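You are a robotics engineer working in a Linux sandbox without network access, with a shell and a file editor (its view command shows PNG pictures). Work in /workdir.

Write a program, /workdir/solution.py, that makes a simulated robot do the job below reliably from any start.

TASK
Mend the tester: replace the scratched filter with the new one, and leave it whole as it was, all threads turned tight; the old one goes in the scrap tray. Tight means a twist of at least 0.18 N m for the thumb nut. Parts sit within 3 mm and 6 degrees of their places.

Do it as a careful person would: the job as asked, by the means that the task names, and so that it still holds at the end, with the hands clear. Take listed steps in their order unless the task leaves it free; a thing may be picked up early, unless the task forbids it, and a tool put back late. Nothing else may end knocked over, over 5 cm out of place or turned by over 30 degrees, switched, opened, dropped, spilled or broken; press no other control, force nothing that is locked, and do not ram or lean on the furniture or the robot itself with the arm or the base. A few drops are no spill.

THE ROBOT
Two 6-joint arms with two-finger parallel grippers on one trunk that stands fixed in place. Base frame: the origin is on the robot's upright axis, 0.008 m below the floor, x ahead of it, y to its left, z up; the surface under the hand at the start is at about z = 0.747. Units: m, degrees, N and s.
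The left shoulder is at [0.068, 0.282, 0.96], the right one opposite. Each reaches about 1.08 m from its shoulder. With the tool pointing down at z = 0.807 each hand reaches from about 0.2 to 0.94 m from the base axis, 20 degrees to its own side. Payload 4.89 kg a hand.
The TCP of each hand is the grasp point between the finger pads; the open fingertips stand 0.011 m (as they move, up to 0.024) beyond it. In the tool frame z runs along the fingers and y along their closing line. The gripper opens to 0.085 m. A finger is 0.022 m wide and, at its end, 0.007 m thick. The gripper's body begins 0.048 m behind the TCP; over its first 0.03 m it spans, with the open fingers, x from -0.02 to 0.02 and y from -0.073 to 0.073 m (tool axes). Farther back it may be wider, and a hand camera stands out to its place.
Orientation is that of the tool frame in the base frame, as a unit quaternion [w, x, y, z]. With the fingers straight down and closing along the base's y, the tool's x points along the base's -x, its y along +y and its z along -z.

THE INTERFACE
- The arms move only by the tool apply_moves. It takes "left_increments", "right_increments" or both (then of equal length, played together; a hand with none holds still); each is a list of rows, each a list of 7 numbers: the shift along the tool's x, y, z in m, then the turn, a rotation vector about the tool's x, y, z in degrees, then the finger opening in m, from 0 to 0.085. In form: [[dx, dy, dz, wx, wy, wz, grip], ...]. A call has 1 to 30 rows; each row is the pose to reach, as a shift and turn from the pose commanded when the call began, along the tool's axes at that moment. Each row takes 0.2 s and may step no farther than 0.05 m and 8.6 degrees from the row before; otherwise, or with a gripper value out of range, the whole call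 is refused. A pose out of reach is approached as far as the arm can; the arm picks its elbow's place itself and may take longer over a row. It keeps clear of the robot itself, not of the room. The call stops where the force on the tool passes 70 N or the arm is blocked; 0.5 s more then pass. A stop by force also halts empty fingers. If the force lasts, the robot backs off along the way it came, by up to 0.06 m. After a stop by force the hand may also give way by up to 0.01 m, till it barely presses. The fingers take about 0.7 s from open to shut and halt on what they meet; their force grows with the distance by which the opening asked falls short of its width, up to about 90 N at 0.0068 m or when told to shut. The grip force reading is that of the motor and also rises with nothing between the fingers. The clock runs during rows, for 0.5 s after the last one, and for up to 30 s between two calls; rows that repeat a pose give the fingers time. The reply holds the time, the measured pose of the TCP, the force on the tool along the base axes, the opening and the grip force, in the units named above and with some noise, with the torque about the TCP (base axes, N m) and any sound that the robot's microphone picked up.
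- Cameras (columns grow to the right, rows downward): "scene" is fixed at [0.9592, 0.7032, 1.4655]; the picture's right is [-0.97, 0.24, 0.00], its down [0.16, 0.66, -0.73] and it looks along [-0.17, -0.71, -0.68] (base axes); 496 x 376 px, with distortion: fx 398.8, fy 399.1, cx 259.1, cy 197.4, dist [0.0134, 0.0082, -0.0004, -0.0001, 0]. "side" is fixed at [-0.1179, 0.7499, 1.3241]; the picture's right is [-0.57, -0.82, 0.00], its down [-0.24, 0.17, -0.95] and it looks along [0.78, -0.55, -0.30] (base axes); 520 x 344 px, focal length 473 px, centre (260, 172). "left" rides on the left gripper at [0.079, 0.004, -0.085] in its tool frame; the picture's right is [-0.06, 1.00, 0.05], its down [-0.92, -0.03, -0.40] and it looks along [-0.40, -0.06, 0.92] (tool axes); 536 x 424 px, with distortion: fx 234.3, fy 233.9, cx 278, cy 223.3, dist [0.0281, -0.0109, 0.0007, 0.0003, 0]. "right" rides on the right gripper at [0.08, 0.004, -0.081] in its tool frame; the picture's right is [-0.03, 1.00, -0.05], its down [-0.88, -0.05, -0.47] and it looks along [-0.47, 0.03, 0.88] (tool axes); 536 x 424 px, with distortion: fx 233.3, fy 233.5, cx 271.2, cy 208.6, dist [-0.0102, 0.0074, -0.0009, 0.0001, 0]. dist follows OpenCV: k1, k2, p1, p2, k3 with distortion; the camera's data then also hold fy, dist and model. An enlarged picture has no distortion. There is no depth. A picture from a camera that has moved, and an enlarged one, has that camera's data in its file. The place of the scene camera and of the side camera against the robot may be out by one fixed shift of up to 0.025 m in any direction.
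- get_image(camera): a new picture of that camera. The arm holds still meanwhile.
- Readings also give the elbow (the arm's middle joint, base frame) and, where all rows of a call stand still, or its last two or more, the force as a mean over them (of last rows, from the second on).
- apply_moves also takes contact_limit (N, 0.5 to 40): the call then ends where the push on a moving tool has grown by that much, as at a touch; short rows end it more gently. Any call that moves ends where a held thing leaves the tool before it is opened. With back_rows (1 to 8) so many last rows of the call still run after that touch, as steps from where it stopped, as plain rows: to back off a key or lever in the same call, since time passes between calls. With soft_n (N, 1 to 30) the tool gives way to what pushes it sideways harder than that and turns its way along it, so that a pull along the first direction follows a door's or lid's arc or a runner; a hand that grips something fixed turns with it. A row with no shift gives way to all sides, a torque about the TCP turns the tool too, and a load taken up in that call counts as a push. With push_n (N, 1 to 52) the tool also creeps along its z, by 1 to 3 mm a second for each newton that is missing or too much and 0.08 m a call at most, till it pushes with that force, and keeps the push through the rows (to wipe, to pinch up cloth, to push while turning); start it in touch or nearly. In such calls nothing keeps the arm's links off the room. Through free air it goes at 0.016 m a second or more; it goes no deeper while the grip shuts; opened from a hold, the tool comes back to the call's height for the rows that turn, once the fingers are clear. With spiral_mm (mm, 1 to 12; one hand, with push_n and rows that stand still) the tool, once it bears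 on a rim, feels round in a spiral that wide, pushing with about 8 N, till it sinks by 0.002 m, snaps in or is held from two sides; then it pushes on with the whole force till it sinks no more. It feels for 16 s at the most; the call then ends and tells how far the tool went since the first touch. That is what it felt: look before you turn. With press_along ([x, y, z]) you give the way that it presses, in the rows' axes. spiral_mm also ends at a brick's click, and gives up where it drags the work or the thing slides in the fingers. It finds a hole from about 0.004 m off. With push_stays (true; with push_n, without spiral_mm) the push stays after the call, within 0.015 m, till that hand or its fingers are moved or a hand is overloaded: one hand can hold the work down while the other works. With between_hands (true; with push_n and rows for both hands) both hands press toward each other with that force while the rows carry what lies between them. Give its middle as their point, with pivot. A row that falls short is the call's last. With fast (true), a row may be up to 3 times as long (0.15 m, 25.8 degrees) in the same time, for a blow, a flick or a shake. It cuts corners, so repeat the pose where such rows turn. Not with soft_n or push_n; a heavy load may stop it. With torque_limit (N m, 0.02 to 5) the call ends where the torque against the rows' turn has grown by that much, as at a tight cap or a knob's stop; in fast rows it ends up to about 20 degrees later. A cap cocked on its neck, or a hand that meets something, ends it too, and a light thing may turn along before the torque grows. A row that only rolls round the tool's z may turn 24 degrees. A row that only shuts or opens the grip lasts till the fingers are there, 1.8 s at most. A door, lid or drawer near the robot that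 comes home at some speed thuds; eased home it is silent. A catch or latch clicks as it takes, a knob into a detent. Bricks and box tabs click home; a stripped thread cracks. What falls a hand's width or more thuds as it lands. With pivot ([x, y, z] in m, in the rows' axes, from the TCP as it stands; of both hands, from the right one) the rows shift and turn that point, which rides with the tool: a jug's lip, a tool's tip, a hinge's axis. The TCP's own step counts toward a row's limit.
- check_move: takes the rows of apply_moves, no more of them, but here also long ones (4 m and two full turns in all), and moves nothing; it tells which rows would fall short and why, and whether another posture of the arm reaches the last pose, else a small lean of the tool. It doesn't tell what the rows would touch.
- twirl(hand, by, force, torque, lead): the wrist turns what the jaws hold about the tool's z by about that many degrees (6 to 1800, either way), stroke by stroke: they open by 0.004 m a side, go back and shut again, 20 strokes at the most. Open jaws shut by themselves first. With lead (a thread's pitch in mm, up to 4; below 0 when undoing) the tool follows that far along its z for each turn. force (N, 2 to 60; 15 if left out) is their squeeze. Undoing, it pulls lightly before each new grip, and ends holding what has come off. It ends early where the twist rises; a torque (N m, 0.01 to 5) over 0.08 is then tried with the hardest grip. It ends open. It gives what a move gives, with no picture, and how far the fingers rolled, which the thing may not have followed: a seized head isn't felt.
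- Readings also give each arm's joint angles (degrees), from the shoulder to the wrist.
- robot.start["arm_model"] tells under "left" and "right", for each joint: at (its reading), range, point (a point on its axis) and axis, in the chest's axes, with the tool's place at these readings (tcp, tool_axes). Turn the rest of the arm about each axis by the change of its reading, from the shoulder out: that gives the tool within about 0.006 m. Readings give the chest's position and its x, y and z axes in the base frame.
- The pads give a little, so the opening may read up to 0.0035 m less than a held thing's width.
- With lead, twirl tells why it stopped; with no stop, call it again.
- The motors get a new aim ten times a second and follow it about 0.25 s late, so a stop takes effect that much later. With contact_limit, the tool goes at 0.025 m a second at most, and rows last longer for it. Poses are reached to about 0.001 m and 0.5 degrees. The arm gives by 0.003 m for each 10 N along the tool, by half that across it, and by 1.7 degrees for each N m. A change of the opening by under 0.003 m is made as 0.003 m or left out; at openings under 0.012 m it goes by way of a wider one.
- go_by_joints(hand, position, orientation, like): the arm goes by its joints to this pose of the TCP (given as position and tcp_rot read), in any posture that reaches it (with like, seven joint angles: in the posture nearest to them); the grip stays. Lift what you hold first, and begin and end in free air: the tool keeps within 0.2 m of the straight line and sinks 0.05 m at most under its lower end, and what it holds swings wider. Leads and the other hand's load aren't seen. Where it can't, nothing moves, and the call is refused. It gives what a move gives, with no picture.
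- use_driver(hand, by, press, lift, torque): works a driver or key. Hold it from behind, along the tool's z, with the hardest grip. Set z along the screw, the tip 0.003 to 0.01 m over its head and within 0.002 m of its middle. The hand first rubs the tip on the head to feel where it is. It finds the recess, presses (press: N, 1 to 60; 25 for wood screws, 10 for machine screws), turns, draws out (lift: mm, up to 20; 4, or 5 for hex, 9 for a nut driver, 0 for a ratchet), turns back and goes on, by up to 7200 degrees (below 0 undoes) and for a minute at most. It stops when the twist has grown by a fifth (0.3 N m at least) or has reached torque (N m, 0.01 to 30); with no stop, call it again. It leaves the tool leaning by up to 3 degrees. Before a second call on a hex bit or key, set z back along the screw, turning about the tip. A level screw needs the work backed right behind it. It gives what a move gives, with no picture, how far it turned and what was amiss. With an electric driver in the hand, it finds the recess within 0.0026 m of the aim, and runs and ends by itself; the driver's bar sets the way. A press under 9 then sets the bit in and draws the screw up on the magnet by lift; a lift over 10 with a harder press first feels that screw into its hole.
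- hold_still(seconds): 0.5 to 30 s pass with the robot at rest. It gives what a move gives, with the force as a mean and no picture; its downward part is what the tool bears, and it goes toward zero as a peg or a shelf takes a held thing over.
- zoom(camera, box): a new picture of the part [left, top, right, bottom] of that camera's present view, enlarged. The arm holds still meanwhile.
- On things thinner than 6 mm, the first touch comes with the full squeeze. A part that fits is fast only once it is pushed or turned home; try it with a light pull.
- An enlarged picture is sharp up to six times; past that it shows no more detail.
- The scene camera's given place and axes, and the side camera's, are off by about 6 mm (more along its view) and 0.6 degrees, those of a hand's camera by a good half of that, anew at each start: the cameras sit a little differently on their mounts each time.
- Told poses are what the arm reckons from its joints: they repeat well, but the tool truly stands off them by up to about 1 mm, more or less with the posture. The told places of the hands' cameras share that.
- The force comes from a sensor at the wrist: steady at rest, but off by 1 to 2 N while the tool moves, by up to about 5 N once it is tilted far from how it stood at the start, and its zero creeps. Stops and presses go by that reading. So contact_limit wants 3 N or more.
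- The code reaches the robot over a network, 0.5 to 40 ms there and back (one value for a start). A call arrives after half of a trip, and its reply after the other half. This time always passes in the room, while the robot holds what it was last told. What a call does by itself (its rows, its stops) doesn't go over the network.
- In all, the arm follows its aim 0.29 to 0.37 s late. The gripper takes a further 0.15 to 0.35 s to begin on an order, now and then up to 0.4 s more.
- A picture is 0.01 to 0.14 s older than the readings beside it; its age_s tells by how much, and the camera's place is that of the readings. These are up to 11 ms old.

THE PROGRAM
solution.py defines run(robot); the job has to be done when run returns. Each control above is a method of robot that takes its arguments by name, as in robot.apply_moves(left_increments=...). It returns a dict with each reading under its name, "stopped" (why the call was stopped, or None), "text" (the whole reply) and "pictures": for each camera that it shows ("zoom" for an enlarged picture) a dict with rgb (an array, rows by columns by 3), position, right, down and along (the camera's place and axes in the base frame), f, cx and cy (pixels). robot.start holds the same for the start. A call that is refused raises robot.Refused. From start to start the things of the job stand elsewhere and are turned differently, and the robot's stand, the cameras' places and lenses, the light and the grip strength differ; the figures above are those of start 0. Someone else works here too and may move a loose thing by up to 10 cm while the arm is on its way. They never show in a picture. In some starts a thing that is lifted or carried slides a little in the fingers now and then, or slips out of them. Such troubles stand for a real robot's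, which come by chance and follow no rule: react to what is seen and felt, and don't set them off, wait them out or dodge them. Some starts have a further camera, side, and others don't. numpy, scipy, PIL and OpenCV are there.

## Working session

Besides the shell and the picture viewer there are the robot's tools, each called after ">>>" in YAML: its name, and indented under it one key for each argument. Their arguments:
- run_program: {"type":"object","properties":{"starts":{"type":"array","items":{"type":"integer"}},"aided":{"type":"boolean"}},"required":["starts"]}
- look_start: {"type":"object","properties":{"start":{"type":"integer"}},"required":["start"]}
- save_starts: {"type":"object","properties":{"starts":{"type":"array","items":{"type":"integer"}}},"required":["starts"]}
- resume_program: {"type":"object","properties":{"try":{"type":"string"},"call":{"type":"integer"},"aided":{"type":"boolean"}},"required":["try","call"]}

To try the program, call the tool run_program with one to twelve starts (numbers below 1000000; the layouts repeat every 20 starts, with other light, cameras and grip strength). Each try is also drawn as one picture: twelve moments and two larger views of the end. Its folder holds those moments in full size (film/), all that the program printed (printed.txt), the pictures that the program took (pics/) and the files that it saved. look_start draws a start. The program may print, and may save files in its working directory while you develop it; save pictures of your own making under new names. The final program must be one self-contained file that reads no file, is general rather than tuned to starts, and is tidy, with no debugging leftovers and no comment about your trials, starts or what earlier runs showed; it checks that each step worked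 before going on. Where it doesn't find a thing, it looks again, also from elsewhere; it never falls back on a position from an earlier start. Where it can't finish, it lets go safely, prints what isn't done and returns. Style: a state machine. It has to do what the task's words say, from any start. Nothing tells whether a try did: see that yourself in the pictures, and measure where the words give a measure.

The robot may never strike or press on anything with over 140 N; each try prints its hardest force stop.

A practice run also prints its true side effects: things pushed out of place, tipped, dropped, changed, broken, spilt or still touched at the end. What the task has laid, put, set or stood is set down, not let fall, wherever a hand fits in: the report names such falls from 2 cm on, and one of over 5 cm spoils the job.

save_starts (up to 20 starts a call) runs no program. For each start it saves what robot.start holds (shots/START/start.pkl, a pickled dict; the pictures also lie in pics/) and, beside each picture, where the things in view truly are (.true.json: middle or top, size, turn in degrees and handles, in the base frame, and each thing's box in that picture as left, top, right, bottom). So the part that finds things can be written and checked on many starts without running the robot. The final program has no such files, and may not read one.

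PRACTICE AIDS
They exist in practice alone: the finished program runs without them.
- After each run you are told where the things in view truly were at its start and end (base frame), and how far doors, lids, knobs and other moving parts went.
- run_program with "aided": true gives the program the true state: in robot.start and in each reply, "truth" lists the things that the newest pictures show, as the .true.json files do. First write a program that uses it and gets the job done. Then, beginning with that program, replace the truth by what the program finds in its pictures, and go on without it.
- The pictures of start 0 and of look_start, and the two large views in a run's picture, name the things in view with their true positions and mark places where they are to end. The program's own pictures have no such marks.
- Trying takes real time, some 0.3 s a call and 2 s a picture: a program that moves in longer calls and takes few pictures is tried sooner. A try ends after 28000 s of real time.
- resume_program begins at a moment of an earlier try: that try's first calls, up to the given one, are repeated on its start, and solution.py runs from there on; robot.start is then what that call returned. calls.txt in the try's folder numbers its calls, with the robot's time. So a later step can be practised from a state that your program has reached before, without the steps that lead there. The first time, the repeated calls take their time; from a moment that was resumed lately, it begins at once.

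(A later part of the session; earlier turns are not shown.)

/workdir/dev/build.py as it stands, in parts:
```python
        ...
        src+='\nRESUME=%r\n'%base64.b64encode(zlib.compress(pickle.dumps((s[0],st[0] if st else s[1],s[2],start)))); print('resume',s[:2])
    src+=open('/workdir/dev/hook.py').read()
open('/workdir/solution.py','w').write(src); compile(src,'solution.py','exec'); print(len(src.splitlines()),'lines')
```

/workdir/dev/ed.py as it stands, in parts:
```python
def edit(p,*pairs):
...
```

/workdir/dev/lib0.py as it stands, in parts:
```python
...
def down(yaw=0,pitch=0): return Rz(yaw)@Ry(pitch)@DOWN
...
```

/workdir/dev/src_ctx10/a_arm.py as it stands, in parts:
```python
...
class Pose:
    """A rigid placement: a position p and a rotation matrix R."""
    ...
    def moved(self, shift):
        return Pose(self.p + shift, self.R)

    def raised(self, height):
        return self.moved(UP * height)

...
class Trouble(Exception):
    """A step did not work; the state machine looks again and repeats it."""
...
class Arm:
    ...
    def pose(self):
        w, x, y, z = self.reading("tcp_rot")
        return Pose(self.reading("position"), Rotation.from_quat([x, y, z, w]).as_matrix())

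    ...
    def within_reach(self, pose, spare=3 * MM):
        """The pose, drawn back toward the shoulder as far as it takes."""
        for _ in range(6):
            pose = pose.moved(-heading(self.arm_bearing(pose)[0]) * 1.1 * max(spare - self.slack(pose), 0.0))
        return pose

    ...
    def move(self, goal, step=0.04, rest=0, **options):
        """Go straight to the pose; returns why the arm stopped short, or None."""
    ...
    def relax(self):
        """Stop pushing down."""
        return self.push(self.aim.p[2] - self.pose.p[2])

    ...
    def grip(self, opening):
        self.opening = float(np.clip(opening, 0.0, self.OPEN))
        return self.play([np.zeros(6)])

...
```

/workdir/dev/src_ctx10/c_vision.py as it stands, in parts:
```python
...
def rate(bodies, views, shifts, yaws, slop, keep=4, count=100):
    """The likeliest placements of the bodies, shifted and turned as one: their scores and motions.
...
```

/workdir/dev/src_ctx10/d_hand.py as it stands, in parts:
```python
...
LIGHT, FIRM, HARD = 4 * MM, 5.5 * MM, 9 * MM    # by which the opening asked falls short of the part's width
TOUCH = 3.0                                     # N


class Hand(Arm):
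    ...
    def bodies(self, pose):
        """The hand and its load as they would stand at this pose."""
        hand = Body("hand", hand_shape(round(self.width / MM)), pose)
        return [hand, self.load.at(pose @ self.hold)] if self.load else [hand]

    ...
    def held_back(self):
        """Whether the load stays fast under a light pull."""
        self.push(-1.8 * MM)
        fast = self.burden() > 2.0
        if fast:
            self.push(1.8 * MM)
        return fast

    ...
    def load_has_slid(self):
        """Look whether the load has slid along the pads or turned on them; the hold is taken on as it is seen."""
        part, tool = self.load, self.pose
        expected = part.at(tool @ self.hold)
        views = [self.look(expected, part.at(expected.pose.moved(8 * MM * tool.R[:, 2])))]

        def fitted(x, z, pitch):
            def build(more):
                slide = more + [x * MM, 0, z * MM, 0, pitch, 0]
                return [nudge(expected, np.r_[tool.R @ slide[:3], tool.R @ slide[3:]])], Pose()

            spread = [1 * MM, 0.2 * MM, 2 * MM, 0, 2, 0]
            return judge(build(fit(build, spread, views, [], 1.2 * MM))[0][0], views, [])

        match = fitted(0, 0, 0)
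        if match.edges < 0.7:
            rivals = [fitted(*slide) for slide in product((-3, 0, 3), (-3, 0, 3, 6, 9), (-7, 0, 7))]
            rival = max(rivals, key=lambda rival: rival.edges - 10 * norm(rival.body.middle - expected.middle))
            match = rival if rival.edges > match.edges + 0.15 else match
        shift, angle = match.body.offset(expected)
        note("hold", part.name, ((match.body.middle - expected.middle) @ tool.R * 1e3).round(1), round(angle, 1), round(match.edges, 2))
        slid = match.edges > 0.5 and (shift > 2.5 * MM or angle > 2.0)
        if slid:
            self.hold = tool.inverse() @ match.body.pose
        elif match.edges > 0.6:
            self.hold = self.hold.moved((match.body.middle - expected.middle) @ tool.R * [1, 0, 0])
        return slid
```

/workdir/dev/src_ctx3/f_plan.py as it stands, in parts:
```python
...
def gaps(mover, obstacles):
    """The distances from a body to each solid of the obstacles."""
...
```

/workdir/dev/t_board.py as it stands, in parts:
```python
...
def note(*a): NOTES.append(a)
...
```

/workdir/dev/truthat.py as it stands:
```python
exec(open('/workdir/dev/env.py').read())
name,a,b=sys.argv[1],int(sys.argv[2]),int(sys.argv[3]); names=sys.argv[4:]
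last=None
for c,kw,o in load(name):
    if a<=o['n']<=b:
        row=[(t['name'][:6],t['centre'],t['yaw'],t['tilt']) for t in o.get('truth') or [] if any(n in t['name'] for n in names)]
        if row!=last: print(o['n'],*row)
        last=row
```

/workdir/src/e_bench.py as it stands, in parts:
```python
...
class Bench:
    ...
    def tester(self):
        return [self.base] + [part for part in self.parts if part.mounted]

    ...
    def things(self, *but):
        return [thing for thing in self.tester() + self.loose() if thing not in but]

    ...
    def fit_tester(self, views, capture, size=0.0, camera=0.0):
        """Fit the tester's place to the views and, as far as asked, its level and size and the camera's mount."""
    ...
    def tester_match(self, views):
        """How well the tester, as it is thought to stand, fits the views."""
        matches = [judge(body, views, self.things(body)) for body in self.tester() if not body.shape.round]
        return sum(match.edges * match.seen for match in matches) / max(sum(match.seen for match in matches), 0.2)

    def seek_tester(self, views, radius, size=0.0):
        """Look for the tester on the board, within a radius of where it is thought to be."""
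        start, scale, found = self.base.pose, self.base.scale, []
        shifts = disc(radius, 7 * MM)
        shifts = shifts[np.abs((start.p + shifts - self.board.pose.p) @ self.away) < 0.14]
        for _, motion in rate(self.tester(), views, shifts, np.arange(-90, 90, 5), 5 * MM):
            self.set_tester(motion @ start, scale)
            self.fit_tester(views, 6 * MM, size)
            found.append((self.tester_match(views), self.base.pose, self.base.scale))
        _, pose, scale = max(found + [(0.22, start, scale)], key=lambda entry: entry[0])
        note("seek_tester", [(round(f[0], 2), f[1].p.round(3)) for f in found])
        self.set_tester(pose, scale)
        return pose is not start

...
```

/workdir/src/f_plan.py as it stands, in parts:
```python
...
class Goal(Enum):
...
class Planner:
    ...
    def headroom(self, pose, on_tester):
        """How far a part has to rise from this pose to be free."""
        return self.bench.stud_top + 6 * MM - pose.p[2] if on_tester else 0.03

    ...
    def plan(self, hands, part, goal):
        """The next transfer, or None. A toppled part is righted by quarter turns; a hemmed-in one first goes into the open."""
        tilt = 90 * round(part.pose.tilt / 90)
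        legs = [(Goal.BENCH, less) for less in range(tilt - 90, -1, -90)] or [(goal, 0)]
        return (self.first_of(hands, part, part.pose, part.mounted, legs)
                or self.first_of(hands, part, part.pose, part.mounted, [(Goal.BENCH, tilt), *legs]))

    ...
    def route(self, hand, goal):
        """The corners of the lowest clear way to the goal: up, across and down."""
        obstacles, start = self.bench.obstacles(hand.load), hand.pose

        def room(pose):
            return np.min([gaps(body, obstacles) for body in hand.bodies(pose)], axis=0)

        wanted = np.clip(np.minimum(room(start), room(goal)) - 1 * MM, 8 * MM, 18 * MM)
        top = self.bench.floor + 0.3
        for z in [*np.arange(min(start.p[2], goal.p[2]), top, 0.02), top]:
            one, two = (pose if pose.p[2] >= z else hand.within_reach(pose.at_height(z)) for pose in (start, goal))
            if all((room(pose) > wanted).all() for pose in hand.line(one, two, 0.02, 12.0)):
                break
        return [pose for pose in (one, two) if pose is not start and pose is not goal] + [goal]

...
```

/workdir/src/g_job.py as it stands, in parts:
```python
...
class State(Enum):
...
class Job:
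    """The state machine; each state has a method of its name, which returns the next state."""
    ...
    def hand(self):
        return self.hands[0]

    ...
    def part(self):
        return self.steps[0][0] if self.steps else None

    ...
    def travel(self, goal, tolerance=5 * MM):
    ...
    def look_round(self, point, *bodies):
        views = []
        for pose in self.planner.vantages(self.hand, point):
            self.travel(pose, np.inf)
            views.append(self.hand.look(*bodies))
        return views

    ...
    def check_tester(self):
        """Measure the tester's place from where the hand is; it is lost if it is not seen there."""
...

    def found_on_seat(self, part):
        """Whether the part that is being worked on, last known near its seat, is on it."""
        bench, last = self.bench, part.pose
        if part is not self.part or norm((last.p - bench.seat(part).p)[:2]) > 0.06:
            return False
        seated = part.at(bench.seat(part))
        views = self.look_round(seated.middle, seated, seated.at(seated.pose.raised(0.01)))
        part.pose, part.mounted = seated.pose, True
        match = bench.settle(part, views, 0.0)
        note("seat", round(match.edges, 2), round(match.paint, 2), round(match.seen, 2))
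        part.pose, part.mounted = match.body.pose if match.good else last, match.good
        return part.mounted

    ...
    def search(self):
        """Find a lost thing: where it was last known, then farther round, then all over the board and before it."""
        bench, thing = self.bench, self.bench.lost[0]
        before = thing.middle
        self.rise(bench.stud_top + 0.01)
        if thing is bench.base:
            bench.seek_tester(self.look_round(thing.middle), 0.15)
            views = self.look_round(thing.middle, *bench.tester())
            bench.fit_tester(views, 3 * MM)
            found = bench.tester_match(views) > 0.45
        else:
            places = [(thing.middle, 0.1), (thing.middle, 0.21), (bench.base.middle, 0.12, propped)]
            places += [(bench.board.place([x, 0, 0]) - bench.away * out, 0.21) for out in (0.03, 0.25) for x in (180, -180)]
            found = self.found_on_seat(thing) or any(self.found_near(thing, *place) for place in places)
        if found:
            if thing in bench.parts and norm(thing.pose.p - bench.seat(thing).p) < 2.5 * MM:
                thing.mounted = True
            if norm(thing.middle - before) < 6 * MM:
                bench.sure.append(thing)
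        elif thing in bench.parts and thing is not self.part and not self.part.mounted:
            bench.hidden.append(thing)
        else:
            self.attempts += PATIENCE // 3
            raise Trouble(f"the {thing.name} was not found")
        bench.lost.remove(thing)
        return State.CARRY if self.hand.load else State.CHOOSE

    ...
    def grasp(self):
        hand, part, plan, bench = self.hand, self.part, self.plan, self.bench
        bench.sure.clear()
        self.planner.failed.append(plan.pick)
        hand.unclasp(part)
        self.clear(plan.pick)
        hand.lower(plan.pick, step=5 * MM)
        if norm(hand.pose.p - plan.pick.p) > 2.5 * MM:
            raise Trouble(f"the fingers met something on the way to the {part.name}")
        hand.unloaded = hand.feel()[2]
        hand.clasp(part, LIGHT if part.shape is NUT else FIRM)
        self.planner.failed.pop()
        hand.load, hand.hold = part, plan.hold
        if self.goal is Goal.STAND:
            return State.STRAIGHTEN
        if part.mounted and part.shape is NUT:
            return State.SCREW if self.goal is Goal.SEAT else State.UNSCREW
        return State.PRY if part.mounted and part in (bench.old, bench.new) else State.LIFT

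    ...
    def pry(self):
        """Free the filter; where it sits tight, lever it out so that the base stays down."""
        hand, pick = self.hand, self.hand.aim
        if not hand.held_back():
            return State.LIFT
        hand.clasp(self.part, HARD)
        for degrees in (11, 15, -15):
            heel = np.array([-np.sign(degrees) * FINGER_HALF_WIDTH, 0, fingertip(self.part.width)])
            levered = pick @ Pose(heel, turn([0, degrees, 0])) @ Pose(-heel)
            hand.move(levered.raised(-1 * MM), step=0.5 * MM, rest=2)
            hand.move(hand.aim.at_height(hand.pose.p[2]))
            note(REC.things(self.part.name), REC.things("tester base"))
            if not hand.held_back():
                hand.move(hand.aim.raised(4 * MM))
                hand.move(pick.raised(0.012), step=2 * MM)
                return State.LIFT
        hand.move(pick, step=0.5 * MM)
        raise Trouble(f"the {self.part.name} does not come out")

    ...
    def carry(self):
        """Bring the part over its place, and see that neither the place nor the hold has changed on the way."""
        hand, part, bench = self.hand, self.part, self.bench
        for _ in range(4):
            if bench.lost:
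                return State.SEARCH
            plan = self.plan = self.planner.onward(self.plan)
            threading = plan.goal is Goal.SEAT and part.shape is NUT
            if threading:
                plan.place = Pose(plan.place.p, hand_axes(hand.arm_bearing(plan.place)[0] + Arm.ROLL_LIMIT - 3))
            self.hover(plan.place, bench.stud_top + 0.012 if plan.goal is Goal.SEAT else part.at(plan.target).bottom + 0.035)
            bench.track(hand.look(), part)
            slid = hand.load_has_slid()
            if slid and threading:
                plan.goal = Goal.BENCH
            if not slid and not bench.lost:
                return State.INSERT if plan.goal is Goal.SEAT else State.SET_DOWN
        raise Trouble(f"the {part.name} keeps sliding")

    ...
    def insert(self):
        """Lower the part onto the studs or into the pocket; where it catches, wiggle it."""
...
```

```bash
cd /workdir && python - <<'E'
import sys; sys.path.insert(0,'/workdir/dev')
from ed import edit
edit('src/d_hand.py',
("""TOUCH = 3.0                                     # N
""","""SLIDE = 16 * MM                                 # by which a load may sink in the fingers on its way, unnoticed
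TOUCH = 3.0                                     # N
"""),
("product((-3, 0, 3), (-3, 0, 3, 6, 9), (-7, 0, 7))","product((-3, 0, 3), range(-3, 16, 3), (-7, 0, 7))"))
edit('src/f_plan.py',
("""            return np.min([gaps(body, obstacles) for body in hand.bodies(pose)], axis=0)
""","""            sunk = hand.bodies(pose.raised(-SLIDE))[1:]
            return np.min([gaps(body, obstacles) for body in hand.bodies(pose) + sunk], axis=0)
"""),
('''"""The corners of the lowest clear way to the goal: up, across and down."""''','''"""The corners of the lowest way to the goal that is clear even if the load slides: up, across and down."""'''))
edit('src/e_bench.py',
("""        for _, motion in rate(self.tester(), views, shifts, np.arange(-90, 90, 5), 5 * MM):
""","""        for _, motion in [(0, Pose()), *rate(self.tester(), views, shifts, np.arange(-90, 90, 5), 5 * MM)]:
"""))
edit('src/g_job.py',
("""    def found_on_seat(self, part):
""",'''    def found_tester(self):
        """Look round the tester's last known place, and measure where it stands now."""
        bench = self.bench
        bench.seek_tester(self.look_round(bench.base.middle), 0.15)
        views = self.look_round(bench.base.middle, *bench.tester())
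        bench.fit_tester(views, 3 * MM)
        note("found_tester", bench.base.pose.p * 1e3, round(bench.base.pose.yaw, 2), round(bench.tester_match(views), 2), REC.things("tester base"))
        return bench.tester_match(views) > 0.45

    def found_on_seat(self, part):
'''),
("""            bench.seek_tester(self.look_round(thing.middle), 0.15)
            views = self.look_round(thing.middle, *bench.tester())
            bench.fit_tester(views, 3 * MM)
            found = bench.tester_match(views) > 0.45
        else:
""","""            found = self.found_tester()
        else:
            if thing is self.part:     # the mishap may have shifted the tester too
                self.found_tester()
"""),
("bench.stud_top + 0.012 if plan.goal is Goal.SEAT","bench.stud_top + 0.026 if plan.goal is Goal.SEAT"),
("""        hand, part, plan, bench = self.hand, self.part, self.plan, self.bench
        if not part.shape.round:     # a plate hides the tester
            across = bench.base.pose.R[:, 1]
            self.travel(hand.pose.moved(-0.075 * across * np.sign(across @ hand.pose.p)))
        self.check_tester()
""","""        hand, part, plan, bench = self.hand, self.part, self.plan, self.bench
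        if part.shape.round:
            self.check_tester()
        else:     # a plate hides the tester
            over, across = hand.aim, bench.base.pose.R[:, 1]
            self.travel(over.moved(-0.075 * across * np.sign(across @ over.p)))
            self.check_tester()
            self.travel(over)
"""))
E
cat > dev/exp11.py <<'E'
SLIDE=0.0
_approach0=Job.approach
def _approach(self):
    return State.END if len(self.steps)<=8 else _approach0(self)
Job.approach=_approach
E
python dev/build.py exp=dev/exp11.py; cat dev/exp5.py
```

```text
2092 lines
# fault injection for testing the recovery: the fingers open for a moment somewhere on the way
_rng=np.random.default_rng(); _seen=set(); _travel=Job.travel
def _drop_travel(self,goal,*t):
    hand=self.hand; key=len(self.steps)
    if not hand.load or key in _seen: return _travel(self,goal,*t)
    _seen.add(key)
    if _rng.random()>(0.45 if hand.load.shape in (NUT,TUBE) else 0.7 if hand.load.shape is BRIDGE else 0.4): return _travel(self,goal,*t)
    path=[]; a=hand.aim
    for c in self.planner.route(hand,goal): path+=hand.line(a,c,0.025); a=c
    k=int(_rng.integers(3,max(4,min(len(path)-1,24))))
    path=(path+[path[-1]]*4)[:k+3]; rows=[]
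    for i,p in enumerate(path):
        s=hand.aim.inverse()@p; rows.append([*map(float,np.r_[s.p,turn_vector(s.R)]),float(hand.opening if i<k else hand.load.width+3*MM)])
    r=hand.link.call('apply_moves',**{hand.side+'_increments':rows}); hand.aim=hand.pose if r['stopped'] else path[-1]
    hand.grip(hand.opening); note('DROPPED',hand.load.name,(hand.pose@hand.hold).p)
    raise Trouble('DROP')
Job.travel=_drop_travel
```

>>> run_program:
  starts: [202]
  aided: true

```text
start 202: the simulator could not run this start; take another
```

```bash
cd /workdir; ls -d runs/04*; ls runs/041*; tail -5 runs/041*/log.txt; df -h /workdir /tmp | cat; free -m; du -sh runs
```

```text
runs/040_start202
runs/041_start202
log.txt
pics
printed.txt
rec.pkl
snap.pkl
solution.py
   #312 t=562.7 r n=3 [0.4 0.4 19.1|-0 -0 -0|58.9] 638.9 -254.9 901.4 F -0.3 -1.4 0.5 Tz 0.01 w 59.3 0.0 j -44
   #313 t=567.3 r n=20 [-0.1 -0.1 93.3|0 -0 -0|58.9] cont=4.800000000000001 639.3 -255.0 808.6 F 0.3 -1.3 -0.3 Tz -0.01 w 59.3 0.0 j -44
   #314 t=568.5 r n=3 [0.0 0.0 0.0|0 0 0|58.9] 639.4 -255.0 808.8 F 0.22 -1.46 -0.19 Tz -0.01 w 59.3 0.0 j -44
   #315 t=569.8 r n=1 [0.0 0.0 0.0|0 0 0|45.4] 639.4 -255.1 808.9 F 0.39 -1.47 0.52 Tz -0.02 w 50.4 36.4 j -44
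STATE PRY scratched filter @315
Filesystem      Size  Used Avail Use% Mounted on
/dev/vda        252G  8.9G   73G  11% /
/dev/vda        252G  8.9G   73G  11% /
               total        used        free      shared  buff/cache   available
Mem:            3984         400        3559          13         280        3584
Swap:              0           0           0
7.3G	runs
```

```bash
cd /workdir && cat runs/041*/printed.txt; grep -vE "^   #|^track|^seek " runs/041*/log.txt | sed -n '/STATE LIFT spacer/,$p' | cut -c1-260; tail -12 runs/041*/log.txt; dmesg 2>/dev/null | tail -5
```

```text
carry: stopped on the way: stopped in row 5 (right hand): the held thing left the tool; the commanded pose is now the measured one
lift: the scratched filter did not come free
STATE LIFT spacer tube @179
STATE CARRY spacer tube @181
TROUBLE stopped on the way: stopped in row 5 (right hand): the held thing left the tool; the commanded pose is now the measured one
STATE RECOVER spacer tube @183 err [-47.3 -58.4  50.7] tilt 0
STATE CHOOSE spacer tube @185 err [ 11.9  15.3 134. ] tilt 0
STATE SEARCH spacer tube @185
seek_tester [(0.72, array([ 0.639, -0.255,  0.751])), (0.72, array([ 0.639, -0.255,  0.751])), (0.72, array([ 0.639, -0.255,  0.751])), (0.72, array([ 0.639, -0.255,  0.751])), (0.27, array([ 0.654, -0.194,  0.751]))]
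found_tester [ 639.5332 -255.0849  751.3082] -103.0 0.85 [([0.64, -0.255, 0.815], -103.0, 0)]
guess [ 0.7   -0.14   0.778] 0.72 [ 0.7   -0.14   0.778] 0 0.87 0.81 1.0 [([0.7, -0.14, 0.779], -93.0, 0), ([0.627, -0.313, 0.831], -103.0, 0)]
STATE CHOOSE spacer tube @218 err [-0.2  0.2 -0.8] tilt 0
STATE APPROACH spacer tube @218
plan right BENCH [ 0.      0.     44.9528] (81.83573235042542, array([0., 0., 0.])) (0.20084770371829563, array([0., 0., 0.])) [ 0.7123 -0.1248  0.7513]
check spacer tube [ 0.12 -0.25  0.  ] 0.93 0.81 1.0
STATE GRASP spacer tube @221 err [-0.1 -0.  -0.8] tilt 0
STATE LIFT spacer tube @226
STATE CARRY spacer tube @227
hold spacer tube [ 0.  -0.1  0.6] 0.0 1.0
STATE SET_DOWN spacer tube @230 err [ 0.4  0.2 -1.4] tilt 0
down [-0.007   0.0329 -0.261 ]
STATE RELEASE spacer tube @233
STATE VERIFY spacer tube @235
check spacer tube [-0.47 -0.24  0.  ] 0.8 0.78 1.0
STATE CHOOSE spacer tube @237 err [-0.3 -0.  -0.8] tilt 0
STATE APPROACH spacer tube @237
plan right BENCH [ 0.      0.     44.9528] (4.666703040656245, array([0., 0., 0.])) (58.097799716713325, array([0., 0., 0.])) [ 0.6167 -0.1247  0.7513]
tester [ 639.5332 -255.0849  751.3082] -103.0
tester [ 639.599  -255.0776  751.3082] -102.98 0.82
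check spacer tube [0.02 0.03 0.  ] 0.9 0.82 1.0
STATE GRASP spacer tube @242 err [-0.6  0.8 -1.3] tilt 0
STATE LIFT spacer tube @247
STATE CARRY spacer tube @249
hold spacer tube [ 0.3  0.1 -0.3] 0.6 1.0
STATE SET_DOWN spacer tube @254 err [ 0.4  1.3 -1.8] tilt 0
down [ 0.0627 -0.1619 -1.261 ]
STATE RELEASE spacer tube @257
STATE VERIFY spacer tube @259
check spacer tube [-0.55 -0.76  0.  ] 0.87 0.93 1.0
STATE CHOOSE spacer tube @261 err [-0.8 -0.  -0.8] tilt 0
STATE APPROACH stage plate @261
plan right BENCH [ 0.      0.     15.3658] (-106.02387575094775, array([0., 0., 0.])) (-129.22557276663846, array([0., 0., 0.])) [0.8262 0.0506 0.7611]
tester [ 639.599  -255.0776  751.3082] -102.98
tester [ 639.7998 -255.034   751.3082] -102.98 0.86
check stage plate [-0.06 -0.15  0.  ] 0.93 0.96 0.79
STATE GRASP stage plate @266 err [-0.3 -0.2 -1.2] tilt 0
STATE LIFT stage plate @271
STATE CARRY stage plate @273
hold stage plate [-0.2  0.2  5.8] 0.9 0.86
hold stage plate [-0.1 -0.2  0.2] 0.1 0.87
STATE SET_DOWN stage plate @281 err [-0.4  0.4 -0.4] tilt 1
down [ 0.4147 -0.1622  0.7624]
STATE RELEASE stage plate @284
STATE VERIFY stage plate @286
check stage plate [-0.14 -0.16  0.  ] 0.93 1.0 0.97
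STATE CHOOSE stage plate @288 err [-0.6  0.1 -1. ] tilt 0
STATE APPROACH scratched filter @288
plan right TRAY [ 0.      0.     25.5089] (43.97573249406446, array([0., 0., 0.])) (-9.01477720162572, array([0., 0., 0.])) [ 0.6512 -0.4187  0.7553]
tester [ 639.7998 -255.034   751.3082] -102.98
tester [ 639.3287 -255.4119  751.3082] -103.04 0.86
check scratched filter [ 0.01 -0.03  0.  ] 0.8 0.77 1.0
STATE GRASP scratched filter @294 err [-0.7 -0.4 -0.2] tilt 0
STATE PRY scratched filter @299
STATE LIFT scratched filter @301
TROUBLE the scratched filter did not come free
STATE RECOVER scratched filter @302 err [ 0.3 -0.4 -0.2] tilt 0
STATE CHOOSE scratched filter @306 err [ 0.3 -0.4 -0.2] tilt 0
STATE APPROACH scratched filter @306
plan right TRAY [ 0.      0.     25.5089] (43.95409952533049, array([0., 0., 0.])) (-8.732209170467172, array([0., 0., 0.])) [ 0.652  -0.4208  0.7553]
tester [ 639.3287 -255.4119  751.3082] -103.04
tester [ 638.9069 -255.3517  751.3082] -102.95 0.85
check scratched filter [ 0.01 -0.03  0.  ] 0.75 0.74 1.0
STATE GRASP scratched filter @310 err [-0.1 -0.4 -0.2] tilt 0
STATE PRY scratched filter @315
   #309 zoom right [87, 33, 439, 311]
tester [ 639.3287 -255.4119  751.3082] -103.04
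tester [ 638.9069 -255.3517  751.3082] -102.95 0.85
   #310 zoom right [217, 127, 331, 217]
check scratched filter [ 0.01 -0.03  0.  ] 0.75 0.74 1.0
STATE GRASP scratched filter @310 err [-0.1 -0.4 -0.2] tilt 0
   #311 t=561.4 r n=1 [0.0 0.0 0.0|0 0 0|58.9] 639.8 -255.2 921.1 F 0.23 -0.59 -0.5 Tz -0.01 w 59.3 0.1 j -44
   #312 t=562.7 r n=3 [0.4 0.4 19.1|-0 -0 -0|58.9] 638.9 -254.9 901.4 F -0.3 -1.4 0.5 Tz 0.01 w 59.3 0.0 j -44
   #313 t=567.3 r n=20 [-0.1 -0.1 93.3|0 -0 -0|58.9] cont=4.800000000000001 639.3 -255.0 808.6 F 0.3 -1.3 -0.3 Tz -0.01 w 59.3 0.0 j -44
   #314 t=568.5 r n=3 [0.0 0.0 0.0|0 0 0|58.9] 639.4 -255.0 808.8 F 0.22 -1.46 -0.19 Tz -0.01 w 59.3 0.0 j -44
   #315 t=569.8 r n=1 [0.0 0.0 0.0|0 0 0|45.4] 639.4 -255.1 808.9 F 0.39 -1.47 0.52 Tz -0.02 w 50.4 36.4 j -44
STATE PRY scratched filter @315
```

```bash
cd /workdir && sed -n '/STATE GRASP scratched filter @294/,/STATE APPROACH scratched filter @306/p' runs/041*/log.txt | cut -c1-260; python dev/truthat.py 041_start202 292 311 "scratched filter" "tester base"; grep -h -A4 "STATE PRY" runs/03[24]_*/log.txt | grep -E "n=3|n=2" | awk '{print $4,$5,$6,$7,$13,$14,$15,$16,$19,$20,$21}' | head -40
```

```text
STATE GRASP scratched filter @294 err [-0.7 -0.4 -0.2] tilt 0
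   #295 t=539.1 r n=1 [0.0 0.0 0.0|0 0 0|58.9] 638.7 -255.0 918.9 F 0.53 -0.77 0.41 Tz 0.0 w 58.8 0.0 j -44
   #296 t=540.4 r n=3 [0.4 -0.1 18.5|0 0 0|58.9] 638.8 -255.6 900.7 F -0.1 -0.9 0.4 Tz 0.02 w 58.8 0.0 j -44
   #297 t=545.0 r n=20 [0.0 -0.1 93.1|0 0 0|58.9] cont=4.800000000000001 639.0 -255.4 807.6 F -0.7 -0.8 1.1 Tz 0.01 w 58.8 0.1 j -44
   #298 t=546.2 r n=3 [0.0 0.0 0.0|0 0 0|58.9] 639.0 -255.4 807.7 F -0.61 -0.77 1.07 Tz 0.01 w 58.8 0.1 j -44
   #299 t=547.5 r n=1 [0.0 0.0 0.0|0 0 0|45.4] 639.0 -255.4 808.6 F 0.04 -1.04 2.11 Tz 0.09 w 50.4 36.1 j -44
STATE PRY scratched filter @299
   #300 t=548.5 r n=2 [0.0 0.0 -1.8|0 0 0|45.4] 639.0 -255.4 808.6 F -0.4 -0.6 1.1 Tz 0.04 w 50.4 35.7 j -44
   #301 t=549.8 r n=3 [0.0 0.0 0.0|0 0 0|45.4] 639.0 -255.4 808.6 F 0.3 -0.75 0.03 Tz -0.1 w 50.4 35.8 j -44
STATE LIFT scratched filter @301
   #302 t=550.8 r n=21 [-0.1 0.1 -99.4|-0 0 -0|45.4] cont=6.0 638.7 -255.4 808.6 F -1.4 -1.0 -2.0 Tz -0.11 w 50.4 35.8 j -44 stopped:row 3 (: the force on the tool changed by as much as 
TROUBLE the scratched filter did not come free
STATE RECOVER scratched filter @302 err [ 0.3 -0.4 -0.2] tilt 0
   #303 t=552.0 r n=3 [0.0 0.0 0.0|0 0 0|45.4] 638.7 -255.4 808.6 F -2.4 -2.72 -0.06 Tz 0.04 w 50.4 35.2 j -44
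   #304 t=552.9 r n=1 [0.0 -0.0 0.1|-0 0 0|45.4] cont=3.0 638.8 -255.4 808.6 F -3.2 -3.0 0.2 Tz 0.06 w 50.4 35.7 j -44
   #305 t=554.1 r n=1 [0.0 0.0 0.0|0 0 0|58.9] 639.3 -254.7 808.7 F -0.74 -1.97 -0.15 Tz -0.01 w 59.3 0.0 j -44
   #306 t=558.9 r n=21 [-0.3 0.3 -97.5|-0 -0 0|58.9] cont=7.0 638.9 -254.8 906.4 F 0.8 -0.8 -0.1 Tz -0.01 w 59.3 0.0 j -44
STATE CHOOSE scratched filter @306 err [ 0.3 -0.4 -0.2] tilt 0
STATE APPROACH scratched filter @306
292 ('tester', [0.64, -0.255, 0.815], -103.0, 0) ('scratc', [0.64, -0.255, 0.789], -103.0, 0)
302 ('tester', [0.639, -0.255, 0.815], -103.0, 0) ('scratc', [0.639, -0.255, 0.789], -103.0, 0)
304 ('tester', [0.64, -0.255, 0.815], -103.0, 0) ('scratc', [0.639, -0.255, 0.789], -103.0, 0)
n=2 [0.0 0.0 -1.8|0 F 0.0 0.3 -2.2 w 48.0 45.5
n=3 [0.0 0.0 0.0|0 F 0.4 0.47 -2.71 w 48.0 45.7
n=2 [0.0 0.0 1.8|0 F 0.6 0.6 0.5 w 48.0 46.4
n=2 [0.0 0.0 -1.8|0 F -1.1 -0.9 -3.1 w 49.3 38.0
n=3 [0.0 0.0 0.0|0 F -0.43 -1.11 -3.65 w 49.3 37.9
n=2 [0.0 0.0 1.8|0 F 1.1 -1.4 -0.5 w 49.3 38.6
n=2 [0.0 0.0 -1.8|0 F 0.1 0.2 -3.4 w 48.0 54.9
n=3 [0.0 0.0 0.0|0 F -0.22 0.33 -4.9 w 48.0 55.1
n=2 [0.0 0.0 1.8|0 F -0.3 0.5 0.5 w 48.0 54.2
n=2 [0.0 0.0 -1.8|0 F 0.2 0.6 -1.7 w 51.5 44.7
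n=3 [0.0 0.0 0.0|0 F 0.32 0.51 -1.41 w 51.5 44.0
n=21 [0.0 0.0 -98.7|-0 911.6 F 0.2 1.0 -0.02 w 51.5
n=2 [0.0 0.0 -1.8|0 F -0.3 -0.4 -1.0 w 50.9 40.3
n=3 [0.0 0.0 0.0|0 F -0.21 -0.29 -0.98 w 50.9 39.9
n=21 [-0.1 -0.0 -98.5|0 908.7 F 0.3 0.1 0.01 w 50.9
n=2 [0.0 0.0 -1.8|0 F 1.1 -0.3 -3.0 w 48.4 18.1
n=3 [0.0 0.0 0.0|0 F -0.08 -0.07 -1.83 w 48.4 18.0
n=2 [0.0 0.0 1.8|0 F 1.0 0.0 0.8 w 48.4 18.1
n=2 [0.0 0.0 -1.8|0 F -0.4 -0.3 -0.8 w 47.7 28.6
n=3 [0.0 0.0 0.0|0 F -0.35 -0.31 -0.75 w 47.7 29.0
n=20 [0.0 0.0 -92.7|-0 897.4 F -0.3 -0.1 0.0 w 47.7
n=2 [0.0 0.0 -1.8|0 F 1.1 0.1 -3.7 w 50.6 25.8
n=3 [0.0 0.0 0.0|0 F 0.12 0.28 -2.95 w 50.6 26.5
n=2 [0.0 0.0 1.8|0 F 0.5 0.3 -0.1 w 50.6 26.4
n=2 [0.0 0.0 -1.8|0 F 1.0 0.1 0.5 w 49.6 42.4
n=3 [0.0 0.0 0.0|0 F 1.12 0.08 0.47 w 49.6 42.4
n=21 [0.0 0.0 -96.6|-0 897.7 F 0.6 -0.2 -0.04 w 49.6
n=2 [0.0 0.0 -1.8|0 F 1.2 -0.1 -2.6 w 50.2 31.0
n=3 [0.0 0.0 0.0|0 F 0.97 -0.32 -2.92 w 50.2 31.3
n=2 [0.0 0.0 1.8|0 F 1.1 -0.6 0.0 w 50.2 31.8
n=2 [0.0 0.0 -1.8|0 F -0.4 -0.3 -1.5 w 48.8 29.9
n=3 [0.0 0.0 0.0|0 F -0.12 -0.33 -1.16 w 48.8 30.0
n=21 [0.0 -0.1 -95.4|-0 913.1 F -0.5 -0.1 0.0 w 48.8
n=2 [0.0 0.0 -1.8|0 F 0.8 -0.9 -5.3 w 48.1 30.0
n=3 [0.0 0.0 0.0|0 F -0.58 -0.3 -5.02 w 48.1 30.2
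n=2 [0.0 0.0 1.8|0 F -1.2 -0.5 1.8 w 48.1 30.4
n=2 [0.0 0.0 -1.8|0 F -0.3 0.0 -1.2 w 48.8 38.0
n=3 [0.0 0.0 0.0|0 F -0.35 0.07 -1.1 w 48.8 38.0
n=2 [0.0 0.0 1.8|0 F -0.6 0.1 3.5 w 48.8 38.2
n=2 [0.0 0.0 -1.8|0 F 0.3 0.9 0.7 w 48.5 38.5
```

```bash
cd /workdir && for d in runs/*; do [ -f $d/film.png ] || echo $d; done; python - <<'E'
import sys; sys.path.insert(0,'/workdir/dev')
from ed import edit
edit('src/g_job.py',
("""        hand, pick = self.hand, self.hand.aim
        if not hand.held_back():
""","""        self.hand.relax()
        hand, pick = self.hand, self.hand.aim
        if not hand.held_back():
"""))
E
cat > dev/exp11.py <<'E'
# fault injection: the second tube is lifted too little and carried off sideways, so that it drags the tester
_lift0=Job.lift; _done=[]
def _lift(self):
    if self.part is self.bench.tubes[1] and not _done:
        _done.append(1); hand=self.hand; part=self.part
        hand.move(hand.aim.raised(self.planner.headroom(hand.pose@hand.hold,True)-0.011),step=5*MM)
        part.mounted=False
        d=self.bench.base.pose.R[:,1]; d=d*np.sign(d@(self.bench.board.pose.p-hand.pose.p))
        hand.move(hand.within_reach(hand.aim.moved(d*0.05+self.bench.base.pose.R[:,0]*-0.02)),step=0.015)
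        hand.grip(part.width+0.004); hand.grip(part.width-FIRM)
        raise Trouble('DRAG')
    return _lift0(self)
Job.lift=_lift
E
python dev/build.py exp=dev/exp11.py
```

```text
runs/041_start202
2101 lines
```

>>> run_program:
  starts: [202,221,223,225]
  aided: true

```text
start 202: the program ran to its end; ended at 1102 s after 638 calls; force stops 0; side effects: none; picture: runs/042_start202/film.png
truly, at the start (base frame, m): tester base middle [0.64, -0.255, 0.815], turned -103.0 degrees; new filter middle [0.818, -0.251, 0.758], turned 127.0 degrees; stage plate middle [0.64, -0.255, 0.8], turned -103.0 degrees; eyepiece bridge middle [0.64, -0.255, 0.868], turned -103.0 degrees; spacer tube middle [0.653, -0.198, 0.831], turned -103.0 degrees; spacer tube middle [0.627, -0.312, 0.831], turned -103.0 degrees; thumb nut middle [0.654, -0.198, 0.875], turned 106.0 degrees; thumb nut middle [0.627, -0.312, 0.876], turned -21.0 degrees; scratched filter middle [0.64, -0.255, 0.789], turned -103.0 degrees; scrap top [0.651, -0.421, 0.756], turned 113.0 degrees; scrap tray middle [0.651, -0.421, 0.763], turned 113.0 degrees; teal cloth middle [0.588, -0.69, 0.765], its own corners [[0.592, -0.647, 0.746], [0.51, -0.638, 0.76], [0.575, -0.636, 0.795], [0.718, -0.725, 0.742]], 18% lying open
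truly, at the end (base frame, m): tester base middle [0.668, -0.25, 0.815], turned -80.0 degrees; new filter middle [0.668, -0.25, 0.79], turned 94.0 degrees; stage plate middle [0.668, -0.25, 0.8], turned -79.0 degrees; eyepiece bridge middle [0.669, -0.25, 0.867], turned -80.0 degrees; spacer tube middle [0.658, -0.193, 0.831], turned -110.0 degrees; spacer tube middle [0.679, -0.308, 0.831], turned -92.0 degrees; thumb nut middle [0.658, -0.193, 0.873], turned 94.0 degrees; thumb nut middle [0.679, -0.308, 0.873], turned -86.0 degrees; scratched filter middle [0.651, -0.42, 0.762], turned -54.0 degrees; scrap top [0.652, -0.421, 0.756], turned 113.0 degrees; scrap tray middle [0.652, -0.421, 0.763], turned 113.0 degrees
lift: DRAG

start 221: the program ran to its end; ended at 1162 s after 662 calls; force stops 0; side effects: none; picture: runs/042_start221/film.png
truly, at the start (base frame, m): tester base middle [0.84, 0.082, 0.806], turned -57.0 degrees; new filter middle [0.968, 0.124, 0.752], turned -131.0 degrees; stage plate middle [0.84, 0.082, 0.792], turned -57.0 degrees; eyepiece bridge middle [0.84, 0.082, 0.856], turned -57.0 degrees; spacer tube middle [0.809, 0.128, 0.822], turned -57.0 degrees; spacer tube middle [0.87, 0.035, 0.822], turned -57.0 degrees; thumb nut middle [0.809, 0.128, 0.863], turned 116.0 degrees; thumb nut middle [0.87, 0.035, 0.862], turned 75.0 degrees; scratched filter middle [0.84, 0.082, 0.782], turned -57.0 degrees; scrap top [1.004, -0.15, 0.751], turned -32.0 degrees; yellow t-shirt middle [0.613, 0.489, 0.768], its own corners (two of the hem, then the upper outer ends) [[0.568, 0.555, 0.738], [0.612, 0.497, 0.738], [0.554, 0.396, 0.738], [0.65, 0.576, 0.738]], the middle of its top edge [0.637, 0.406, 0.742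], 21% lying open
truly, at the end (base frame, m): tester base middle [0.857, 0.116, 0.806], turned -42.0 degrees; new filter middle [0.856, 0.117, 0.783], turned -179.0 degrees; stage plate middle [0.857, 0.116, 0.792], turned -41.0 degrees; eyepiece bridge middle [0.857, 0.117, 0.856], turned -42.0 degrees; spacer tube middle [0.816, 0.153, 0.821], turned 3.0 degrees; spacer tube middle [0.898, 0.08, 0.821], turned 50.0 degrees; thumb nut middle [0.815, 0.153, 0.861], turned 71.0 degrees; thumb nut middle [0.898, 0.079, 0.861], turned -117.0 degrees; scratched filter middle [1.001, -0.15, 0.756], turned 162.0 degrees; scrap top [1.004, -0.15, 0.751], turned -32.0 degrees; yellow t-shirt middle [0.613, 0.489, 0.768], its own corners (two of the hem, then the upper outer ends) [[0.568, 0.555, 0.738], [0.612, 0.497, 0.738], [0.554, 0.396, 0.738], [0.65, 0.576, 0.738]], the middle of its top edge [0.637, 0.406, 0.742], 21% lying open
lift: DRAG

start 223: the program ran to its end; ended at 1291 s after 704 calls; force stops 0; side effects: none; picture: runs/042_start223/film.png
truly, at the start (base frame, m): tester base middle [0.694, -0.093, 0.808], turned -108.0 degrees; new filter middle [0.708, -0.242, 0.753], turned -136.0 degrees; stage plate middle [0.694, -0.093, 0.794], turned -108.0 degrees; eyepiece bridge middle [0.694, -0.093, 0.858], turned -108.0 degrees; spacer tube middle [0.711, -0.04, 0.823], turned -108.0 degrees; spacer tube middle [0.676, -0.147, 0.823], turned -108.0 degrees; thumb nut middle [0.711, -0.04, 0.864], turned 18.0 degrees; thumb nut middle [0.676, -0.147, 0.864], turned 85.0 degrees; scratched filter middle [0.694, -0.093, 0.783], turned -108.0 degrees; scrap top [0.694, -0.381, 0.752], turned -72.0 degrees; scrap tray middle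 [0.694, -0.381, 0.759], turned -72.0 degrees; teal cloth middle [0.68, -0.56, 0.761], its own corners [[0.677, -0.517, 0.742], [0.594, -0.523, 0.756], [0.658, -0.51, 0.791], [0.815, -0.571, 0.738]], 18% lying open; work board middle [0.708, -0.109, 0.749], turned -95.0 degrees
truly, at the end (base frame, m): tester base middle [0.693, -0.093, 0.808], turned -108.0 degrees; new filter middle [0.694, -0.094, 0.783], turned -59.0 degrees; stage plate middle [0.693, -0.093, 0.794], turned -108.0 degrees; eyepiece bridge middle [0.694, -0.093, 0.858], turned -108.0 degrees; spacer tube middle [0.711, -0.04, 0.823], turned -107.0 degrees; spacer tube middle [0.676, -0.147, 0.823], turned -48.0 degrees; thumb nut middle [0.711, -0.04, 0.863], turned 123.0 degrees; thumb nut middle [0.676, -0.147, 0.863], turned 175.0 degrees; scratched filter middle [0.695, -0.388, 0.757], turned -177.0 degrees; scrap top [0.694, -0.381, 0.752], turned -72.0 degrees; scrap tray middle [0.694, -0.381, 0.759], turned -72.0 degrees
lift: DRAG
lift: the thumb nut did not come free

start 225: the program ran to its end; ended at 1240 s after 724 calls; force stops 0; side effects: none; picture: runs/042_start225/film.png
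truly, at the start (base frame, m): tester base middle [0.848, 0.061, 0.815], turned -87.0 degrees; new filter middle [0.915, 0.176, 0.758], turned -144.0 degrees; stage plate middle [0.848, 0.061, 0.8], turned -87.0 degrees; eyepiece bridge middle [0.848, 0.061, 0.868], turned -87.0 degrees; spacer tube middle [0.845, 0.12, 0.831], turned -87.0 degrees; spacer tube middle [0.851, 0.002, 0.831], turned -87.0 degrees; thumb nut middle [0.845, 0.12, 0.874], turned -87.0 degrees; thumb nut middle [0.851, 0.002, 0.875], turned 9.0 degrees; scratched filter middle [0.848, 0.061, 0.79], turned -87.0 degrees; scrap top [0.913, -0.151, 0.756], turned 172.0 degrees
truly, at the end (base frame, m): tester base middle [0.849, 0.061, 0.815], turned -87.0 degrees; new filter middle [0.849, 0.061, 0.79], turned -45.0 degrees; stage plate middle [0.849, 0.061, 0.8], turned -87.0 degrees; eyepiece bridge middle [0.849, 0.061, 0.868], turned -87.0 degrees; spacer tube middle [0.846, 0.12, 0.831], turned -87.0 degrees; spacer tube middle [0.853, 0.002, 0.831], turned -75.0 degrees; thumb nut middle [0.846, 0.12, 0.874], turned 146.0 degrees; thumb nut middle [0.852, 0.002, 0.874], turned -91.0 degrees; scratched filter middle [0.914, -0.151, 0.762], turned 38.0 degrees; scrap top [0.913, -0.151, 0.756], turned 172.0 degrees
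lift: DRAG
tighten: the thumb nut is not tight yet
```

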